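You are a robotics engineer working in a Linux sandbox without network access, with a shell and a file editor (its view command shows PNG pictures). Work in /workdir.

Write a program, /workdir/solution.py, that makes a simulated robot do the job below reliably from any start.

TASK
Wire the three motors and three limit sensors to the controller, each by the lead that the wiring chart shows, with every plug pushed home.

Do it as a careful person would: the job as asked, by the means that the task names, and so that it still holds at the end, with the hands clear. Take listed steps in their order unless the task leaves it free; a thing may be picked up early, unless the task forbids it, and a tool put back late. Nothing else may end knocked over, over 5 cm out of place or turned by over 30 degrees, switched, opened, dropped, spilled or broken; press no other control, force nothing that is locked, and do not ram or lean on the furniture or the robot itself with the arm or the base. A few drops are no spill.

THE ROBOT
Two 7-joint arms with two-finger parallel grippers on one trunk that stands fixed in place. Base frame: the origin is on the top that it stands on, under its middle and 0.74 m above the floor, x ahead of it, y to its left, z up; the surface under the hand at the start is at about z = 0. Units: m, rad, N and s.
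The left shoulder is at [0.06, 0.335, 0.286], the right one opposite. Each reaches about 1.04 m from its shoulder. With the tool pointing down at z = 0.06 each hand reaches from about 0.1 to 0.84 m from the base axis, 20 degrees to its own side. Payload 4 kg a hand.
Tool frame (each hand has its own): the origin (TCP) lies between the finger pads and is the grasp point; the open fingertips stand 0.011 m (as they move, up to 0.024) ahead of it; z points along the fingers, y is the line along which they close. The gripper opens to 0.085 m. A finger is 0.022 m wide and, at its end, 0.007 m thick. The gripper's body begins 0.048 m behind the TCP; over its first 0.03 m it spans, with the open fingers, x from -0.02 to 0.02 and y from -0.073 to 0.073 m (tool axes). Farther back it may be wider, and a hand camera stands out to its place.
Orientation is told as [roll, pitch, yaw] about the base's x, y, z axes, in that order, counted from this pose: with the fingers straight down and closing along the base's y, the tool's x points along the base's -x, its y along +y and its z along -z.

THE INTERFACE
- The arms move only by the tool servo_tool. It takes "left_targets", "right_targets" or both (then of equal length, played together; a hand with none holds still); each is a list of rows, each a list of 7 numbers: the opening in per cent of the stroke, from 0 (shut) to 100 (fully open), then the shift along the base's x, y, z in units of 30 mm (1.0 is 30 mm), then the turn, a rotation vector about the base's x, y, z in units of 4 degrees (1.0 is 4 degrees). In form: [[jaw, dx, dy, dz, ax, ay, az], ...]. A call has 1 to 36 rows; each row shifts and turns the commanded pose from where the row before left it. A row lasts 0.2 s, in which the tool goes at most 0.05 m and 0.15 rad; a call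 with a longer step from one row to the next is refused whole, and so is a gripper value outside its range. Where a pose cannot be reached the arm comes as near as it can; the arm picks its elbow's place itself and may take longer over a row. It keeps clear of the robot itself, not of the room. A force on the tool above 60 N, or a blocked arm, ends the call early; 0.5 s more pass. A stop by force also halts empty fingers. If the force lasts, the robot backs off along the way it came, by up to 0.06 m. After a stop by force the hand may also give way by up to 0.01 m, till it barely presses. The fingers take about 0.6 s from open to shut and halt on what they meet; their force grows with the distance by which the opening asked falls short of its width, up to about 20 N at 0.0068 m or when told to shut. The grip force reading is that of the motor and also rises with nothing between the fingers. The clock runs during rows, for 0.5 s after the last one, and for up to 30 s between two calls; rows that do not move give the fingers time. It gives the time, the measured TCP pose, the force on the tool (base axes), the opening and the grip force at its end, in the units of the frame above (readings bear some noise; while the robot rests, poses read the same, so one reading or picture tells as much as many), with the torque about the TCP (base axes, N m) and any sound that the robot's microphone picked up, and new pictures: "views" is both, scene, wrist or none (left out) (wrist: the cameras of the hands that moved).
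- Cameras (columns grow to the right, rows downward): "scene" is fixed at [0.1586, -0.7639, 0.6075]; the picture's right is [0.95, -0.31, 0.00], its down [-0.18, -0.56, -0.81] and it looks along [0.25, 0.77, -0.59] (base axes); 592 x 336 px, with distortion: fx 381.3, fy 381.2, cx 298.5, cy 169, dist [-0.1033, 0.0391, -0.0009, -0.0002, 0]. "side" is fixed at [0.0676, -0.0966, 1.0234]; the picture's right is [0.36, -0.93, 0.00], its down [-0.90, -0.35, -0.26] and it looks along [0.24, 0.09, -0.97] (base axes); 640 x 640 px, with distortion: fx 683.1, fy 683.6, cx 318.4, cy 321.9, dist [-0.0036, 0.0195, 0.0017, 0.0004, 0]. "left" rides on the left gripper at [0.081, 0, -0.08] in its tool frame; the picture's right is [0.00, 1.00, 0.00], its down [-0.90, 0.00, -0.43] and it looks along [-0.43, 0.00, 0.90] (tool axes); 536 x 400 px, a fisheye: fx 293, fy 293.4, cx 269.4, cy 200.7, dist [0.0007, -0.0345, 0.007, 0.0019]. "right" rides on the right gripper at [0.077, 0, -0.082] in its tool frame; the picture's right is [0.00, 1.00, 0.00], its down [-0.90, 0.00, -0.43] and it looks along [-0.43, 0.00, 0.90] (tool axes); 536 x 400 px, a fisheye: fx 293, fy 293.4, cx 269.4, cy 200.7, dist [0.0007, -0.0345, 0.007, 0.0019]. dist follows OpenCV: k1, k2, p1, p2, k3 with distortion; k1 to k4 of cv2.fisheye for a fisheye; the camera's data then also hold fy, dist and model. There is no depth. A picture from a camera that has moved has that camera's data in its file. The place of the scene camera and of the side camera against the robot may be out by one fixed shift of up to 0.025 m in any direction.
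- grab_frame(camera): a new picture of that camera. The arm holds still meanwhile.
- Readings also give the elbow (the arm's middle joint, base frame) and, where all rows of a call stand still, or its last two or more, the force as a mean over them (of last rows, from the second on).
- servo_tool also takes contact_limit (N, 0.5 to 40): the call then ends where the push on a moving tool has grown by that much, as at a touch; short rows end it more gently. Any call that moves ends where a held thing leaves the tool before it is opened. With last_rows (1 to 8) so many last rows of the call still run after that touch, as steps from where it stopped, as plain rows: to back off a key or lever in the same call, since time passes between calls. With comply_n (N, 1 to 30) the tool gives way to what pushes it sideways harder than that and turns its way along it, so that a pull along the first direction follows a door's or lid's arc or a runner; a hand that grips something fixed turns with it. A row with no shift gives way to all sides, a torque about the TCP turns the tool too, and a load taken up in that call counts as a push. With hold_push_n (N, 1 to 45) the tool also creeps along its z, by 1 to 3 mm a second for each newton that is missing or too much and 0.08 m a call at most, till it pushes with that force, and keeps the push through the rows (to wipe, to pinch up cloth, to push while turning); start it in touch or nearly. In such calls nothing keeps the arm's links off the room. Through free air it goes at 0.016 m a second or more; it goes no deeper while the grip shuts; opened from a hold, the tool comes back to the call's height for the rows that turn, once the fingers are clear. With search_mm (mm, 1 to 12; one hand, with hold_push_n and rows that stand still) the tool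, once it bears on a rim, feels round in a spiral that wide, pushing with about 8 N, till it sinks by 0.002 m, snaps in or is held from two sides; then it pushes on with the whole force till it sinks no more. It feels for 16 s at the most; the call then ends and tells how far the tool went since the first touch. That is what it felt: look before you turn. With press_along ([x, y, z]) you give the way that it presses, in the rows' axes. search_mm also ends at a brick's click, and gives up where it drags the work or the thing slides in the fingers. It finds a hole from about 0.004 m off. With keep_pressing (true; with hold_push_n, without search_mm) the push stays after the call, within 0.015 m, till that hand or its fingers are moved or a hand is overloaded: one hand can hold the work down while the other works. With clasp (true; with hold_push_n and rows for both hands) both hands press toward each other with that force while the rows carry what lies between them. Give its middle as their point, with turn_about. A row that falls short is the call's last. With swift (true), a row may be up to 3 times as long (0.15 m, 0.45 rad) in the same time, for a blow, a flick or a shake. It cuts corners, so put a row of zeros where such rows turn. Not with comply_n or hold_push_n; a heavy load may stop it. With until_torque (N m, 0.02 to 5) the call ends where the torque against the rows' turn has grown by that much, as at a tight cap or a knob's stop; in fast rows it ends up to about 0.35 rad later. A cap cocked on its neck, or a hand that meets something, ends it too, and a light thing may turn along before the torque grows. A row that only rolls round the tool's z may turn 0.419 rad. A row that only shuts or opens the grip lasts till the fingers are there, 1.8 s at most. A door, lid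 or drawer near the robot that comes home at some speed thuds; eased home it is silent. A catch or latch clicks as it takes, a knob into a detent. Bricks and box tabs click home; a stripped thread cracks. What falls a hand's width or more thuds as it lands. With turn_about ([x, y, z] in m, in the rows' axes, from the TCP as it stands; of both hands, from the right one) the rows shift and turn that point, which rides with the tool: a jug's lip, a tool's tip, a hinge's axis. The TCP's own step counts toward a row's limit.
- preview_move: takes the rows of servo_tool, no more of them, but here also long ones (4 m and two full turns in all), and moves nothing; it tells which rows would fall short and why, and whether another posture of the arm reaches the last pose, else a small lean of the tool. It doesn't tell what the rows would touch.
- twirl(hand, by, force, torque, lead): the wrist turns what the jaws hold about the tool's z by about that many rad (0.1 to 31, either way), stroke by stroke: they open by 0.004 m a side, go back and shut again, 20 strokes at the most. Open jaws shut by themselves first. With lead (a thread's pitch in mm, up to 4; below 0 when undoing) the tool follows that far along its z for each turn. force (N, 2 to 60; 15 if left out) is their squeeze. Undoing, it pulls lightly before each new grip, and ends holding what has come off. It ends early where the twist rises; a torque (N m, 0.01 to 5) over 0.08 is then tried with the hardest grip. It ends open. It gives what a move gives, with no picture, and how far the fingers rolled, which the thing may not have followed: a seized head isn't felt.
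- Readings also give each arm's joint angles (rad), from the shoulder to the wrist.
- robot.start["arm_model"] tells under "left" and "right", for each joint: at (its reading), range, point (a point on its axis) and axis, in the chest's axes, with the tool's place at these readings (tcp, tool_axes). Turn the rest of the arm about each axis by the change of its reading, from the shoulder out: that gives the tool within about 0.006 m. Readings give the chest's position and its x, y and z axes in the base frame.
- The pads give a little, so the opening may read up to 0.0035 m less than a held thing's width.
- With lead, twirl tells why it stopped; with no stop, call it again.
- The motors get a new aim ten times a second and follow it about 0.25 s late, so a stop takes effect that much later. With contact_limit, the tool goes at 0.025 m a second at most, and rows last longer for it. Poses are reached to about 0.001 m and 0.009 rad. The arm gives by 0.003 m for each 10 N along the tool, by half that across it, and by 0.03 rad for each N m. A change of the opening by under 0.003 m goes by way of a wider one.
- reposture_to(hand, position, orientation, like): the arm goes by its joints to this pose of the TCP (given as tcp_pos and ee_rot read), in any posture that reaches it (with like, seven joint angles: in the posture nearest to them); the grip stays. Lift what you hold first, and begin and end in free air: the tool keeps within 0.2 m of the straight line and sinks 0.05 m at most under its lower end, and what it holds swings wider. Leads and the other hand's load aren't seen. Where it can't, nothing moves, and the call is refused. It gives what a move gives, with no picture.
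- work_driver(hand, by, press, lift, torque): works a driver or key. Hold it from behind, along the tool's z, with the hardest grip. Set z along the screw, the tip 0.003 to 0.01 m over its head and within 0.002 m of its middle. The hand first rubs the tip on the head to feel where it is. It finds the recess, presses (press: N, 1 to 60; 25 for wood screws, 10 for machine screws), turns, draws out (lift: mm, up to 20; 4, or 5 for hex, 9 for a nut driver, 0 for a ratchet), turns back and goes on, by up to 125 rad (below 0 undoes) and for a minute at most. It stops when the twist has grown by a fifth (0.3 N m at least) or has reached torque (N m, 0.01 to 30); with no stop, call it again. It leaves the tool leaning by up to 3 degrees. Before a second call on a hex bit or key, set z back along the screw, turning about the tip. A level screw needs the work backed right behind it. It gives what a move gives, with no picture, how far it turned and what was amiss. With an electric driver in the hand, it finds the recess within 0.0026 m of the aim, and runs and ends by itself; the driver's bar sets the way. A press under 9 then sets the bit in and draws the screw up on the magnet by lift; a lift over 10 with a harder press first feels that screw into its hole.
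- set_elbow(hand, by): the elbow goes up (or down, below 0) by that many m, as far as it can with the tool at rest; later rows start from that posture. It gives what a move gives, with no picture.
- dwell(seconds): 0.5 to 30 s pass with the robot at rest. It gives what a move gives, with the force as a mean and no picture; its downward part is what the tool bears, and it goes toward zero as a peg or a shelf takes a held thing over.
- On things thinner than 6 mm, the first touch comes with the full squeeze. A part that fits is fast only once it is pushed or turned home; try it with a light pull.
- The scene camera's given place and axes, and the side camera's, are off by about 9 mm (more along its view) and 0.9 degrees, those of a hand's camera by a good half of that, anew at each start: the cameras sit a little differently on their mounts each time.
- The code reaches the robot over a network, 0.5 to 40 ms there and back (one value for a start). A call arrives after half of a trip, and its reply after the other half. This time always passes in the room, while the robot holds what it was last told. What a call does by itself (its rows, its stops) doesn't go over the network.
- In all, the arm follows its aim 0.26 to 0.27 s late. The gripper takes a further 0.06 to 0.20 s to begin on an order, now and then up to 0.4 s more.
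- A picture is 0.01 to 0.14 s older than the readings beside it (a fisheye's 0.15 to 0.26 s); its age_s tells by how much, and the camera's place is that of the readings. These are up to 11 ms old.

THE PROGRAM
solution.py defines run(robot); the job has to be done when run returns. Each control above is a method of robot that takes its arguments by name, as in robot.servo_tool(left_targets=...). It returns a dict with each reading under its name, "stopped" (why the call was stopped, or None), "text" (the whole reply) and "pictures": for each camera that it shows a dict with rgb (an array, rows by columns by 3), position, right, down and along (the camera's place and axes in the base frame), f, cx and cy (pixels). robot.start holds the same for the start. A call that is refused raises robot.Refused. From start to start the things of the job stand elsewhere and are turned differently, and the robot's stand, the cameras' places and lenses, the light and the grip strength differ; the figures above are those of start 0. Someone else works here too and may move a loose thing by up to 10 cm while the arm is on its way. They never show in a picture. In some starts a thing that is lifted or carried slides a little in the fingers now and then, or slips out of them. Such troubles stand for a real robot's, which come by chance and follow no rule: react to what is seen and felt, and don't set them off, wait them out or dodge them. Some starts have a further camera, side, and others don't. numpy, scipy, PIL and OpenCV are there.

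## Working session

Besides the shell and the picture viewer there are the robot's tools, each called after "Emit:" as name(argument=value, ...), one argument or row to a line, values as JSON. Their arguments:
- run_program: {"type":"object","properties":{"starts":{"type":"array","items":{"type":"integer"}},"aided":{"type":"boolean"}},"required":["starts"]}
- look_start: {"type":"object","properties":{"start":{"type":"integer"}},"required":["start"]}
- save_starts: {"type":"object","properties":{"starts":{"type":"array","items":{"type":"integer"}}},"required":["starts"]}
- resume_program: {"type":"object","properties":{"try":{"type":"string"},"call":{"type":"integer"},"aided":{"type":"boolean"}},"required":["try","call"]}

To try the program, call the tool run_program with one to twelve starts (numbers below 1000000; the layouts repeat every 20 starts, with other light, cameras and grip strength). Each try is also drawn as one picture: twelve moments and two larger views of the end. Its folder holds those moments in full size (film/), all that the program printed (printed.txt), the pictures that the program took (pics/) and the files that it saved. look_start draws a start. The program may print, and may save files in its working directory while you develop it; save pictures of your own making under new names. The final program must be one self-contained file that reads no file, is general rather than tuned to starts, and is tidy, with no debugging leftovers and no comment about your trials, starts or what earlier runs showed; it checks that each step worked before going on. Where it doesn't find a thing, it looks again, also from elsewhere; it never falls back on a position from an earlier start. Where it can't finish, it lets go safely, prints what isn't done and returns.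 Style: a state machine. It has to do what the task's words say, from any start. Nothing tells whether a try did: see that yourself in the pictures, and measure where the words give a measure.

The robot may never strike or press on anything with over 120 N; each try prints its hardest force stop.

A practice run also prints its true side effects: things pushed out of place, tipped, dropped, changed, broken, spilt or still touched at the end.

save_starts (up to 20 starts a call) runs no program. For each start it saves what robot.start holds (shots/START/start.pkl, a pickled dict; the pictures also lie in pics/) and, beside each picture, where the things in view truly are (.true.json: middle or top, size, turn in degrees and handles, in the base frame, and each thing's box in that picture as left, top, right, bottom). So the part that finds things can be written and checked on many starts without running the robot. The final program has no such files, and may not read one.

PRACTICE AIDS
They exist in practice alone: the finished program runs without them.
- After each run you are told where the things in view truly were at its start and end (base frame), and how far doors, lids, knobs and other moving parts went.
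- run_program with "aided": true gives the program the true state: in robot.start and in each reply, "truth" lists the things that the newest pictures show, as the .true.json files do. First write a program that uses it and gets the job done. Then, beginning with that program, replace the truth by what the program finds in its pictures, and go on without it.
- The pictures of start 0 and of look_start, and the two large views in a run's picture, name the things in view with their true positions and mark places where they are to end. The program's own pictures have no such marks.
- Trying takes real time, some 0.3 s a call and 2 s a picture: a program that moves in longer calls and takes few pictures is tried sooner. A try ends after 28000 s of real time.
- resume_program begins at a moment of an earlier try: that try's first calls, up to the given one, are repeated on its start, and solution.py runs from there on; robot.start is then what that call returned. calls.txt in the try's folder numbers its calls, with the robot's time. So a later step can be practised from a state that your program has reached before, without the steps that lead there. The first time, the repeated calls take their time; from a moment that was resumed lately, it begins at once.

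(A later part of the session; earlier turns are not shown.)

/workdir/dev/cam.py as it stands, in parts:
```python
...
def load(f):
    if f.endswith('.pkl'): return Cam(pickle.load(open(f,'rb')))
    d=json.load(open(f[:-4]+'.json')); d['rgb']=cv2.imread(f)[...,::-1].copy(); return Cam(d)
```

View /workdir/start0/pics/000_side.png

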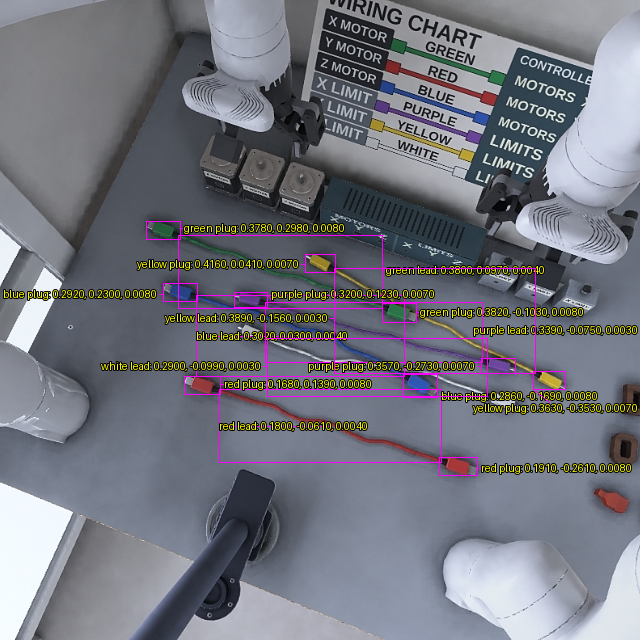

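View /workdir/v/b.png

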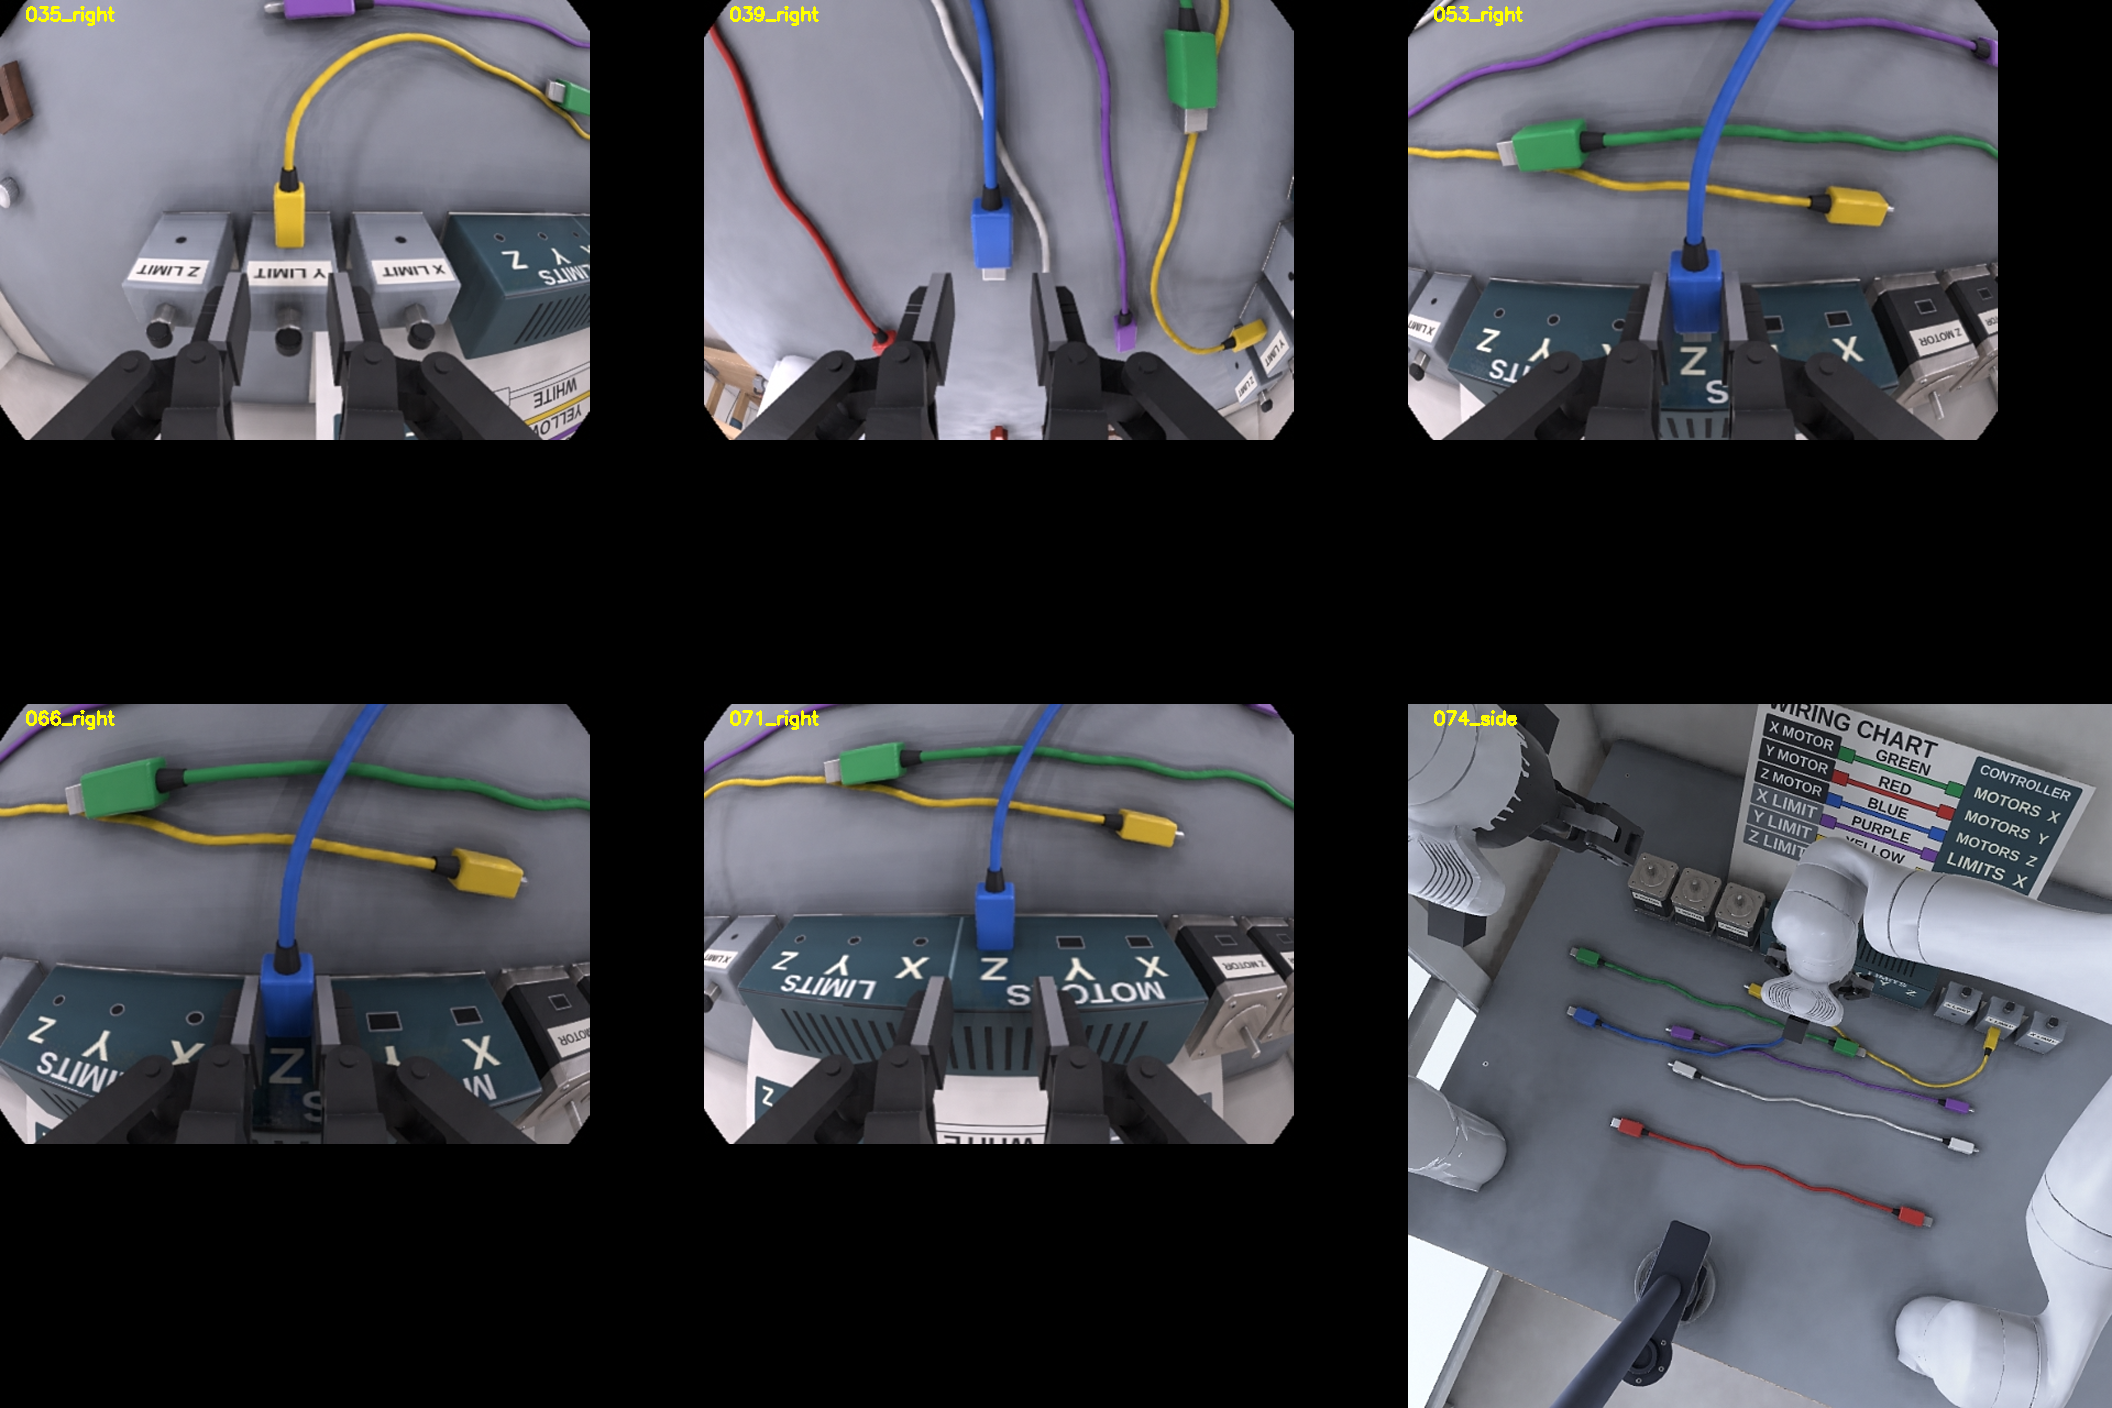

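View /workdir/v/side0.png

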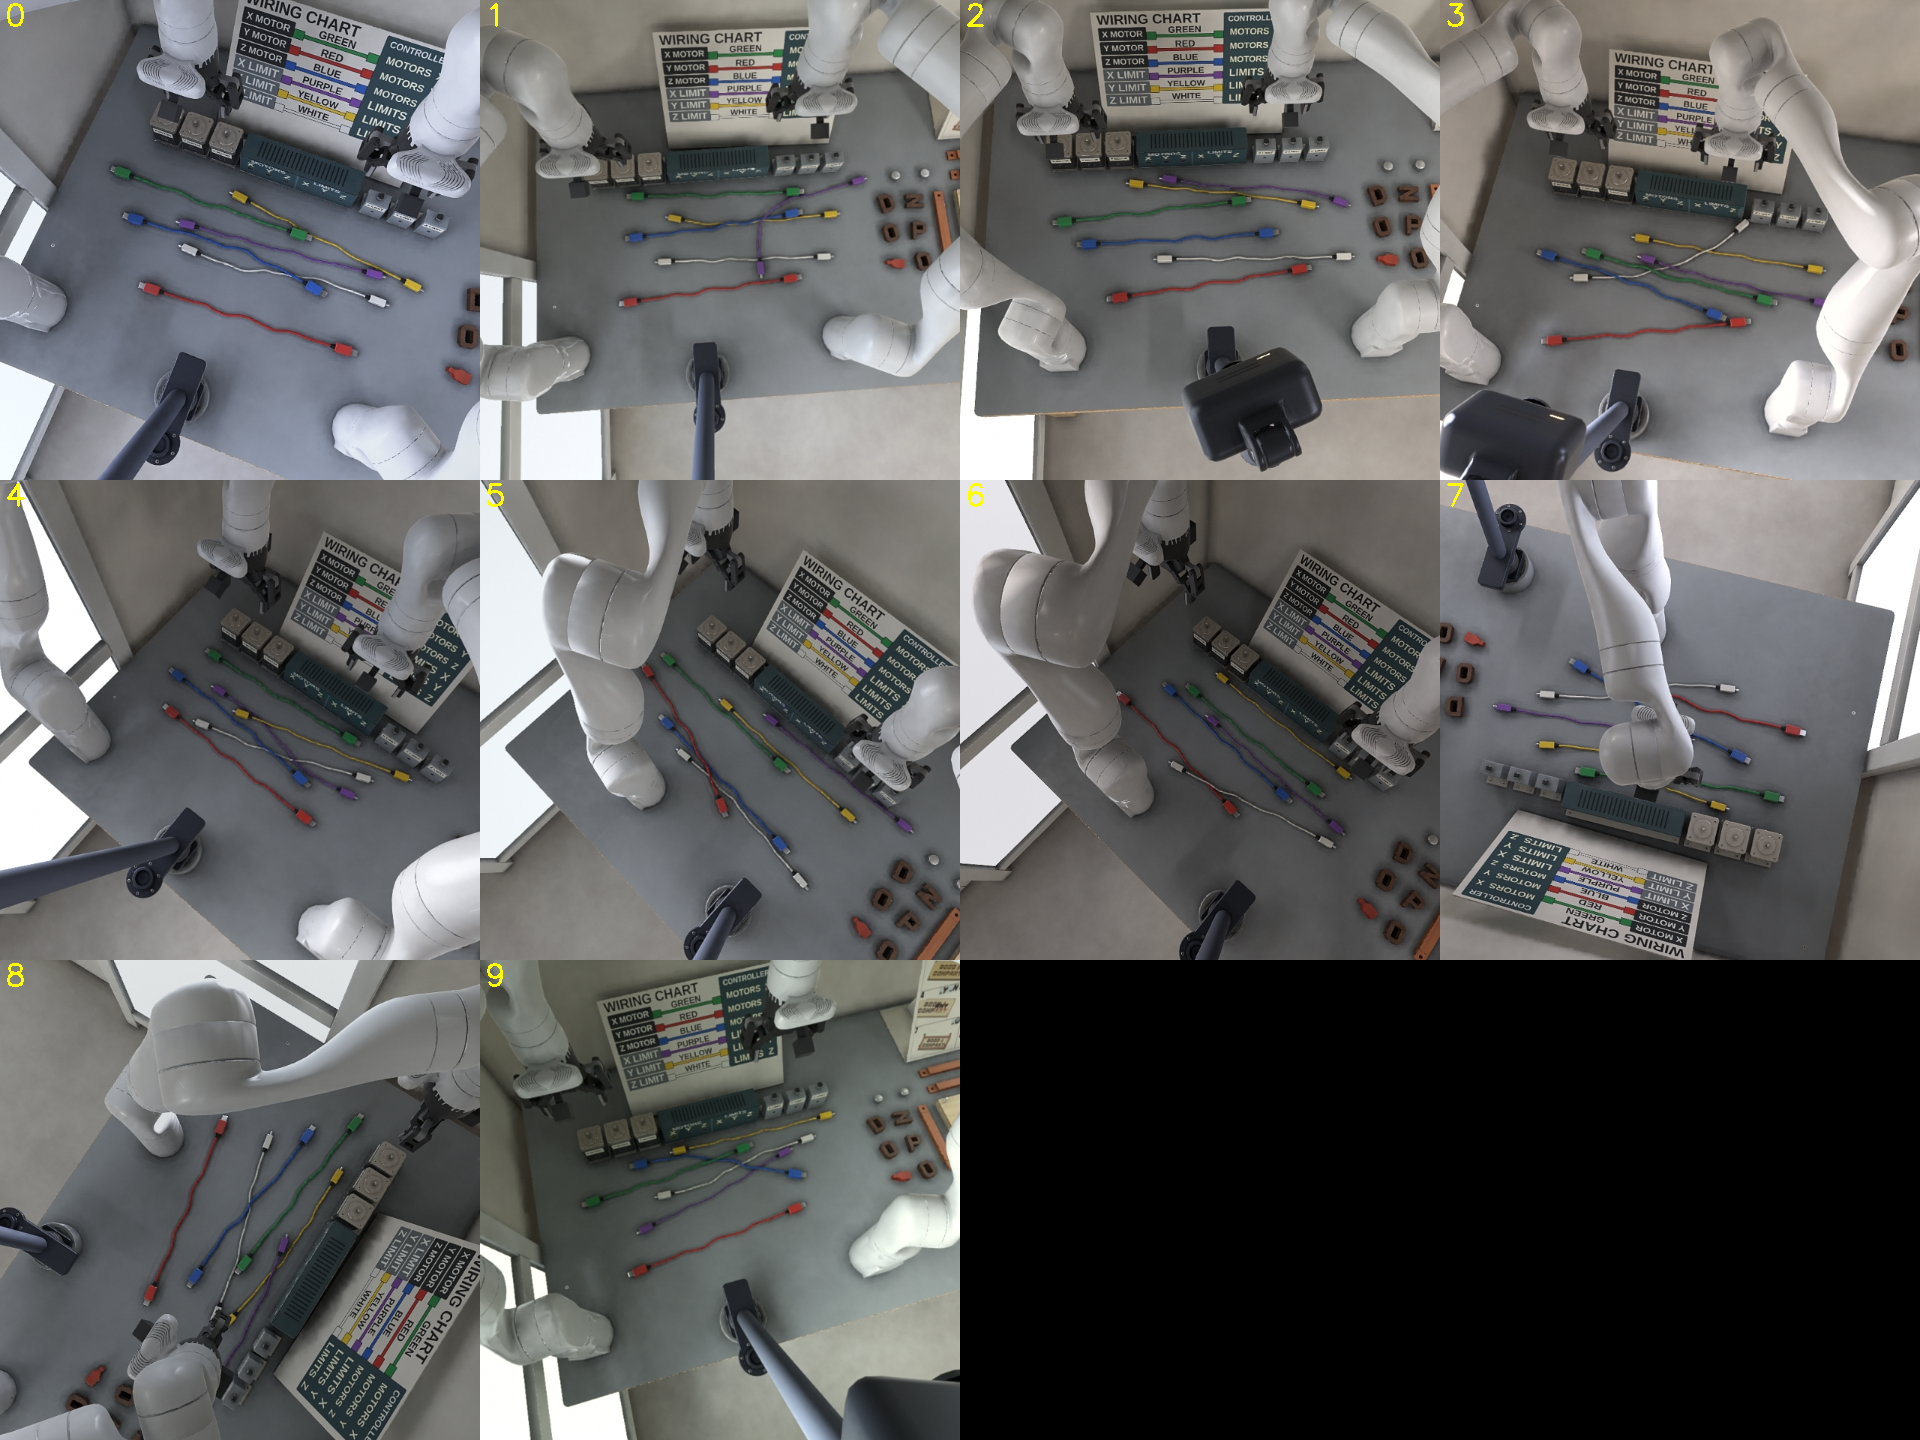

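View /workdir/v/side1.png

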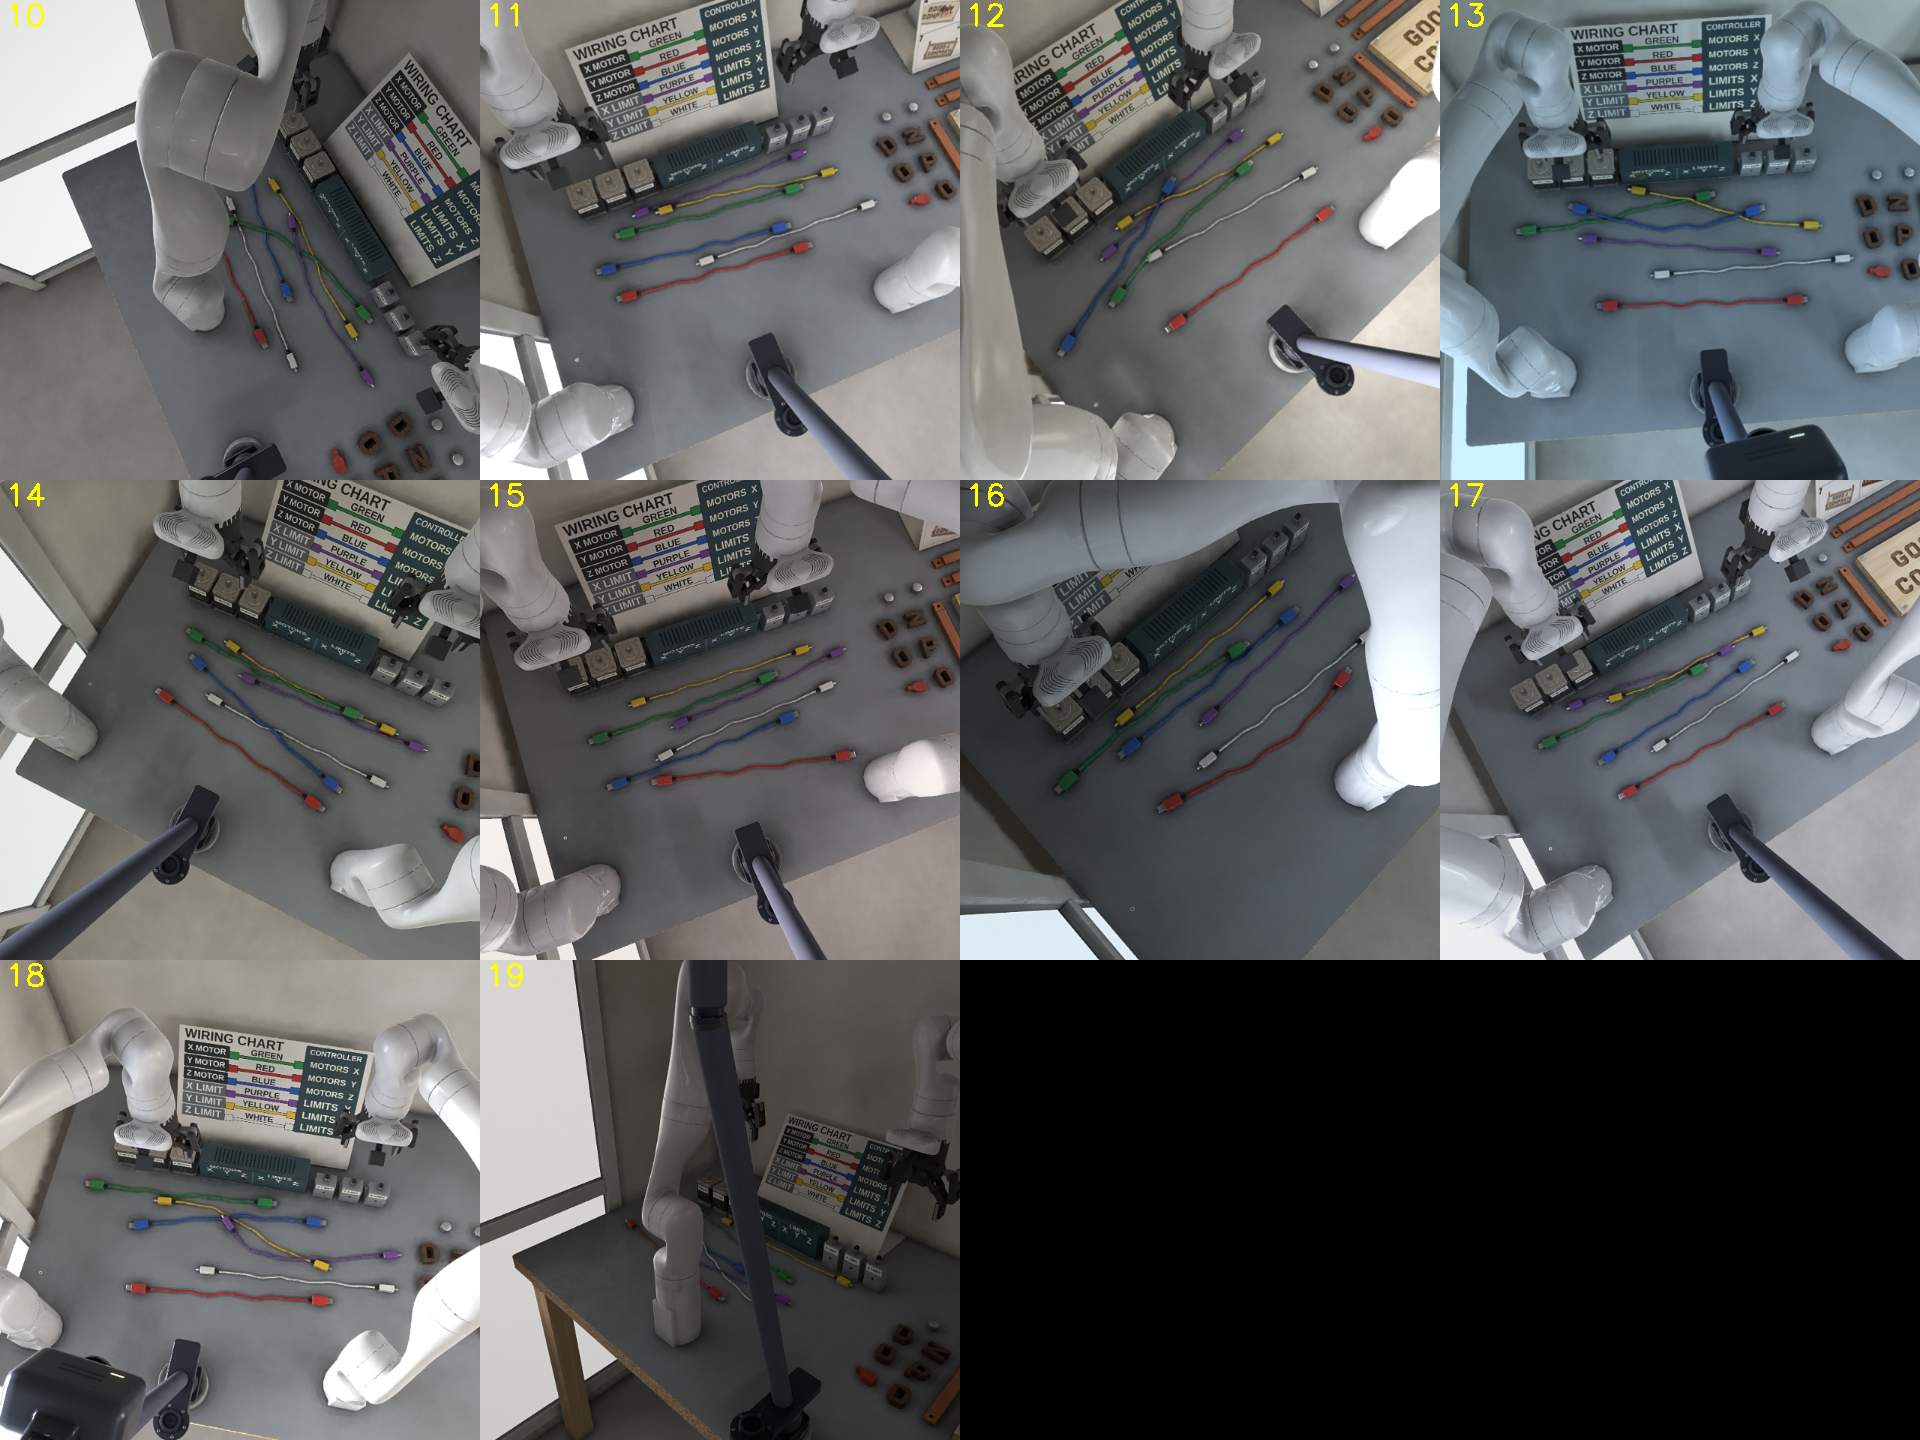

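```bash
cd /workdir && python3 - <<'E'
import json,pickle,numpy as np
st=pickle.load(open('shots/0/start.pkl','rb'))
print(st.keys()); print(st['arm_model']); print({k:(v if k!='rgb' else v.shape) for k,v in st['pictures']['left'].items()})
print(open('shots/0/pics/'+sorted(__import__('os').listdir('shots/0/pics'))[-1]).read()[:1500])
E
ls shots/0/pics; cat runs/006_start0/printed.txt | cut -c1-260
```

```text
dict_keys(['stopped', 'text', 't', 'left_tcp_pos', 'left_ee_rot', 'left_wrist_force', 'left_torque', 'left_gripper_width', 'left_gripper_force', 'left_joint angles', 'left_elbow', 'right_tcp_pos', 'right_ee_rot', 'right_wrist_force', 'right_torque', 'right_gripper_width', 'right_gripper_force', 'right_joint angles', 'right_elbow', 'chest position', 'chest axes', 'pictures', 'arm_model'])
{'left': {'at': [-0.03299, 0.4126, -0.7847, 1.46852, 0.29252, 1.38108, 2.37731], 'range': [[-3.05433, 3.05433], [-2.19911, 2.19911], [-3.05433, 3.05433], [0.03491, 2.53073], [-3.05433, 3.05433], [-2.04204, 2.04204], [-3.05433, 3.05433]], 'point': [[0.06, 0.33, -0.1283], [0.0598, 0.3354, 0.0], [0.1439, 0.3445, 0.1928], [0.2242, 0.3427, 0.3873], [0.368, 0.1963, 0.3498], [0.4429, 0.1241, 0.3298], [0.4428, 0.124, 0.1623]], 'axis': [[0.0, 0.0, -1.0], [-0.0329, 0.9995, 0.0], [0.4007, 0.0132, 0.9161], [0.6237, 0.7285, -0.2833], [0.7086, -0.6799, -0.1886], [0.6924, 0.7216, -0.0001], [-0.0001, -0.0001, -1.0]], 'slides': [False, False, False, False, False, False, False], 'tcp': [0.4428, 0.124, 0.0203], 'tool_axes': [[-1.0, 0.0004, 0.0001], [0.0004, 1.0, -0.0001], [-0.0001, -0.0001, -1.0]]}, 'right': {'at': [-0.58573, 0.36181, -1.27776, 1.55055, 0.34715, 1.4865, 2.43822], 'range': [[-3.05433, 3.05433], [-2.19911, 2.19911], [-3.05433, 3.05433], [0.03491, 2.53073], [-3.05433, 3.05433], [-2.04204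, 2.04204], [-3.05433, 3.05433]], 'point': [[0.06, -0.33, -0.1283], [0.057, -0.3345, 0.0], [0.1155, -0.381, 0.1968], [0.1739, -0.4174, 0.3957], [0.3286, -0.2785, 0.3805], [0.409, -0.2101, 0.3717], [0.409, -0.2099, 0.2042]], 'axis': [[0.0, 0.0, 1.0], [0.5529, 0.8333, 0.0], [-0.2949, 0.1957, -0.9353], [-0.5864, 0.7358, 0.3388], [-0.7602, -0.6443, 0.0834], [-0.6465, 0.7629, -0.0002], [-0.0007, -0.0003, 1.0]], 'slides': [False, False, False, False, False, False, False], 'tcp': [0.4091, -0.2098, 0.0622], 'tool_axes': [[-1.0, 0.0004, -0.0007], [0.0004, 1.0, 0.0003], [0.0007, 0.0003, -1.0]]}}
{'position': array([0.3624, 0.1231, 0.3852]), 'right': array([1.5e-03, 1.0e+00, 4.0e-04]), 'down': array([ 0.9026, -0.0016,  0.4305]), 'along': array([ 4.305e-01, -2.000e-04, -9.026e-01]), 'f': 293.0, 'cx': 269.4, 'cy': 200.7, 'fy': 293.4, 'dist': array([ 0.0007, -0.0345,  0.007 ,  0.0019]), 'model': 'fisheye', 'age_s': 0.202, 'rgb': (400, 536, 3)}
{"time_s": 0.0, "things": [{"name": "green lead", "centre": [0.38, 0.097, 0.004], "corners": [[0.382, -0.078, 0.008], [0.382, -0.078, 0.008], [0.378, 0.272, 0.008], [0.378, 0.272, 0.008]], "top_z": 0.008, "box": [178, 235, 382, 308]}, {"name": "green plug", "centre": [0.378, 0.298, 0.008], "size": [0.018, 0.016, 0.055], "yaw": 1.0, "tilt": 90, "foot_top_z": [0.0, 0.016], "box": [146, 221, 180, 239]}, {"name": "green plug", "centre": [0.382, -0.103, 0.008], "size": [0.018, 0.016, 0.055], "yaw": -179.0, "tilt": 90, "foot_top_z": [0.0, 0.016], "box": [382, 303, 416, 322]}, {"name": "red lead", "centre": [0.18, -0.061, 0.004], "corners": [[0.19, -0.236, 0.008], [0.19, -0.236, 0.008], [0.17, 0.114, 0.008], [0.17, 0.114, 0.008]], "top_z": 0.008, "box": [219, 389, 441, 462]}, {"name": "red plug", "centre": [0.168, 0.139, 0.008], "size": [0.018, 0.016,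 0.055], "yaw": 3.0, "tilt": 90, "foot_top_z": [0.0, 0.016], "box": [184, 376, 220, 394]}, {"name": "red plug", "centre": [0.191, -0.261, 0.008], "size": [0.018, 0.016, 0.055], "yaw": -177.0, "tilt": 90, "foot_top_z": [0.0, 0.016], "box": [439, 457, 477, 475]}, {"name": "blue lead", "centre": [0.302, 0.03, 0.004], "corners": [[0.29, -0.144, 0.008], [0.29, -0.144, 0.008], [0.293, 0.204, 0.008], [0.293, 0.204, 0.008]], "top_z": 0.008, "box": [196, 295, 404, 376]}, {"name": "blue plug", "centre": [0.292, 0.23, 0.008], "size": [0.018, 0.016, 0.055], "yaw": 3.0, "tilt": 90, "foot_top_z": [0.0, 0.016], "box": [163, 283, 197, 301]}, {"name": "
000_left.json
000_left.png
000_left.true.json
000_right.json
000_right.png
000_right.true.json
000_scene.json
000_scene.png
000_scene.true.json
000_side.json
000_side.png
000_side.true.json
t=2.3 left at [0.2974 0.1532 0.55  ] err [-2.6  3.2  0. ] rot err [-0.11  0.   -0.15] F [-0.6, 0.2, -0.3] w 0.0854 q [-0.155, -0.206, -0.723, 1.243, 0.051, 1.759, 2.583]
go t=6.1 at [ 0.3645 -0.3512  0.0666] err [ 1.  -1.5 -0.6] rot [ 0.1 -0.   0. ] F [-0.2, 0.3, 1.0] w 0.03
go t=7.1 at [ 0.3641 -0.3496  0.0336] err [ 0.6  0.1 -1.6] rot [ 0.1 -0.   0.1] F [-0.5, -0.1, -0.2] w 0.03
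  trim t=8.0 at [ 0.3635 -0.3501  0.0361] err [ 0.6 -0.3 -0.4] rot [ 0.1 -0.1  0. ] F [-0.5, -0.1, 0.8] w 0.03
  trim t=9.0 at [ 0.364  -0.3494  0.0346] err [ 1.1  0.1 -1.2] rot [ 0.1 -0.   0.1] F [0.0, 0.7, 0.1] w 0.03
  trim t=9.9 at [ 0.3633 -0.3502  0.0363] err [ 0.8 -0.4  0. ] rot [ 0.1 -0.1  0. ] F [0.3, -0.1, 0.3] w 0.03
go t=10.9 at [ 0.3637 -0.3488  0.0278] err [0.2 0.9 0.6] rot [ 0.1 -0.   0.1] F [-0.1, 0.6, 0.0] w 0.03
  trim t=11.8 at [ 0.3645 -0.3502  0.0279] err [1.2 0.3 1.2] rot [ 0.1 -0.1  0. ] F [0.2, -0.5, -0.1] w 0.03
  trim t=12.8 at [ 0.3631 -0.3501  0.0266] err [0.7 0.  0.4] rot [ 0.1 -0.   0.1] F [0.2, -0.9, 0.9] w 0.03
  trim t=13.7 at [ 0.3632 -0.3501  0.0268] err [ 0.5 -0.3  0.1] rot [ 0.1 -0.1  0.1] F [-0.2, -0.6, -0.2] w 0.03
go t=14.8 at [ 0.3639 -0.3502  0.0276] err [ 1.2 -0.4  0.9] rot [ 0.1 -0.   0. ] F [-0.7, 0.4, 1.7] w 0.0138
rel [ 0.00069151 -0.00050278  0.02079132]
go t=15.8 at [ 0.3648 -0.35    0.078 ] err [ 1.3 -0.3  0.8] rot [ 0.1 -0.1  0.1] F [0.1, 0.2, -0.1] w 0.0138
go t=19.5 at [ 0.4268 -0.2875  0.0735] err [ 1.2 -0.4  0.9] rot [-0.  -0.1 -0.2] F [-0.2, -0.3, 0.2] w 0.0138
go t=20.5 at [ 0.4446 -0.2869  0.0539] err [2.  0.2 1.3] rot [ 0.1 -0.2 -0.2] F [0.2, 0.6, 0.2] w 0.0138
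  trim t=21.5 at [ 0.4424 -0.2876  0.053 ] err [ 1.5 -0.3  1.4] rot [-0.  -0.2 -0.2] F [1.0, 0.0, -0.8] w 0.0138
  trim t=22.4 at [ 0.4424 -0.2875  0.0529] err [ 1.3 -0.6  1.7] rot [-0.  -0.1 -0.2] F [-0.3, 0.1, 0.4] w 0.0138
STOPPED stopped in row 5 (right hand): the force on the tool changed by as much as was asked; the commanded pose now lies on the row's line, as far along as the tool got
touch t=23.9 at [ 0.4468 -0.2869  0.0525] err [-14.3  -0.    1.3] rot [-0.  -0.2 -0.2] F [0.1, 0.2, -0.6] w 0.0138
depth [ 1.22936898  0.19721857 -0.0955337 ]
STOPPED stopped in row 6 (right hand): it sank and bears again, or is held from two sides; the commanded pose is now the measured one
search t=27.5 at [ 0.4564 -0.2871  0.0536] err [ 9.6 -0.2  1.1] rot [-0.4  2.8  0.3] F [-1.0, 0.2, 1.0] w 0.0138 the right tool went since the first touch: [0.0064, -0.0001, 0.001] heard: snap
depth [ 1.08293690e+01 -2.78142587e-03  1.00446630e+00]
push t=29.3 at [ 0.4571 -0.287   0.0536] err [-9.3  0.1  0. ] rot [-0.1  1.1  0. ] F [-19.1, 0.2, 6.5] w 0.0138
depth [11.52936898  0.09721857  1.0044663 ]
back t=30.5 at [ 0.4572 -0.287   0.0533] err [-8.2  0.1 -0.3] rot [-0.1  1.  -0. ] F [-15.5, -0.5, 4.0] w 0.0138
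go t=32.6 at [ 0.4571 -0.287   0.0532] err [-8.3  0.1 -0.4] rot [-0.   0.9 -0. ] F [0.0, -0.1, 0.2] w 0.0298
go t=34.0 at [ 0.4602 -0.2867  0.1033] err [-0.2  0.4 -0.3] rot [ 0.1 -0.2  0. ] F [-0.3, -0.7, 0.5] w 0.0298
go t=35.0 at [ 0.4095 -0.2875  0.1334] err [-0.9 -0.4 -0.2] rot [ 0.  -0.4  0. ] F [0.9, -0.6, 0.0] w 0.0298
go t=38.8 at [ 0.2868 -0.1639  0.0673] err [ 0.2  1.9 -0.9] rot [ 0.  -0.1  0. ] F [-0.1, -0.8, 0.3] w 0.0298
go t=39.8 at [ 0.2878 -0.1656  0.035 ] err [ 1.2  0.2 -1.2] rot [ 0.  -0.1  0. ] F [0.0, 0.0, -1.0] w 0.0298
  trim t=40.7 at [ 0.2876 -0.1656  0.0359] err [ 1.9  0.3 -1.3] rot [ 0.  -0.1  0. ] F [-0.4, 0.1, -0.3] w 0.0298
  trim t=41.6 at [ 0.2866 -0.1655  0.0369] err [ 1.7  0.5 -0.5] rot [ 0.  -0.1  0. ] F [-0.3, 0.6, -0.5] w 0.0298
  trim t=42.6 at [ 0.2864 -0.1664  0.036 ] err [ 1.5 -0.2 -0.9] rot [ 0.  -0.1  0. ] F [-0.4, 0.0, 0.3] w 0.0298
go t=43.5 at [ 0.2877 -0.1651  0.0285] err [1.1 0.7 0.3] rot [ 0.  -0.1  0. ] F [-1.2, 0.2, 3.0] w 0.0298
  trim t=44.5 at [ 0.2877 -0.1653  0.0284] err [1.9 1.  0.4] rot [ 0.1 -0.2  0. ] F [-0.6, 0.8, 3.2] w 0.0298
  trim t=45.4 at [ 0.2873 -0.1652  0.0283] err [2.4 1.5 0.5] rot [ 0.  -0.3  0. ] F [1.1, 0.2, 2.0] w 0.0306
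  trim t=46.4 at [ 0.2872 -0.1652  0.0283] err [2.8 1.9 0.5] rot [ 0.  -0.4  0.1] F [0.0, 0.2, 2.2] w 0.0306
go t=47.5 at [ 0.2873 -0.1657  0.0289] err [2.9 1.4 1.1] rot [ 0.1 -0.7 -0. ] F [1.8, -1.0, 5.3] w 0.0182
rel [ 0.00011855 -0.00089293  0.02117967]
go t=48.5 at [ 0.2869 -0.1654  0.0779] err [ 0.3  0.4 -0.3] rot [ 0.  -0.4  0.1] F [0.8, -0.5, 0.1] w 0.0182
go t=52.2 at [ 0.4244 -0.0375  0.072 ] err [ 1.   0.7 -1.9] rot [ 0.3 -0.  -0.2] F [0.6, -0.3, -0.4] w 0.0182
go t=53.2 at [ 0.4413 -0.0385  0.052 ] err [ 0.9 -0.3 -1.9] rot [ 0.3 -0.  -0.2] F [-0.7, -0.5, -0.9] w 0.0182
  trim t=54.1 at [ 0.4404 -0.037   0.0535] err [ 0.6  1.  -1.9] rot [ 0.3 -0.  -0.2] F [-0.7, -0.2, -0.2] w 0.0182
  trim t=55.1 at [ 0.4402 -0.0381  0.0545] err [ 0.4  0.8 -1.2] rot [ 0.3 -0.  -0.2] F [-0.3, -0.5, 0.1] w 0.0182
  trim t=56.0 at [ 0.4411 -0.0383  0.0542] err [ 1.1  0.7 -1. ] rot [ 0.3 -0.  -0.2] F [-0.3, 0.2, -0.5] w 0.0182
STOPPED stopped in row 5 (right hand): the force on the tool changed by as much as was asked; the commanded pose now lies on the row's line, as far along as the tool got
touch t=57.6 at [ 0.4458 -0.0396  0.0529] err [-14.2  -0.6  -2.3] rot [ 0.2  0.2 -0.2] F [0.2, -0.2, -3.0] w 0.0182
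depth [ 2.36106668 -1.39292516 -0.97849345]
STOPPED stopped in row 6 (right hand): it sank and bears again, or is held from two sides; the commanded pose is now the measured one
search t=61.7 at [ 0.4574 -0.04    0.0538] err [11.6 -0.4  0.9] rot [-1.1  2.   0.2] F [-1.6, -1.5, -1.1] w 0.0182 the right tool went since the first touch: [0.0067, 0.0001, 0.0006] heard: snap
depth [13.96106668 -1.79292516 -0.07849345]
push t=63.5 at [ 0.4579 -0.0398  0.0535] err [-9.5  0.2 -0.3] rot [-0.3  0.9  0.1] F [-18.2, -3.6, 5.9] w 0.0182
depth [14.46106668 -1.59292516 -0.37849345]
back t=64.7 at [ 0.458  -0.0395  0.0535] err [-8.4  0.5 -0.3] rot [-0.3  0.9  0.1] F [-14.2, -3.7, 4.8] w 0.0182
go t=66.7 at [ 0.4579 -0.0396  0.0534] err [-8.5  0.4 -0.4] rot [-0.3  0.8  0.1] F [1.3, 0.9, 1.1] w 0.0311
go t=68.0 at [ 0.4614 -0.0397  0.104 ] err [0.  0.3 0.2] rot [-0.   0.2  0.1] F [-0.1, -0.5, 0.0] w 0.0311
go t=69.0 at [ 0.4108 -0.0406  0.1334] err [-0.6 -0.6 -0.4] rot [ 0.  -0.   0.2] F [0.2, 0.1, 0.3] w 0.0311
```

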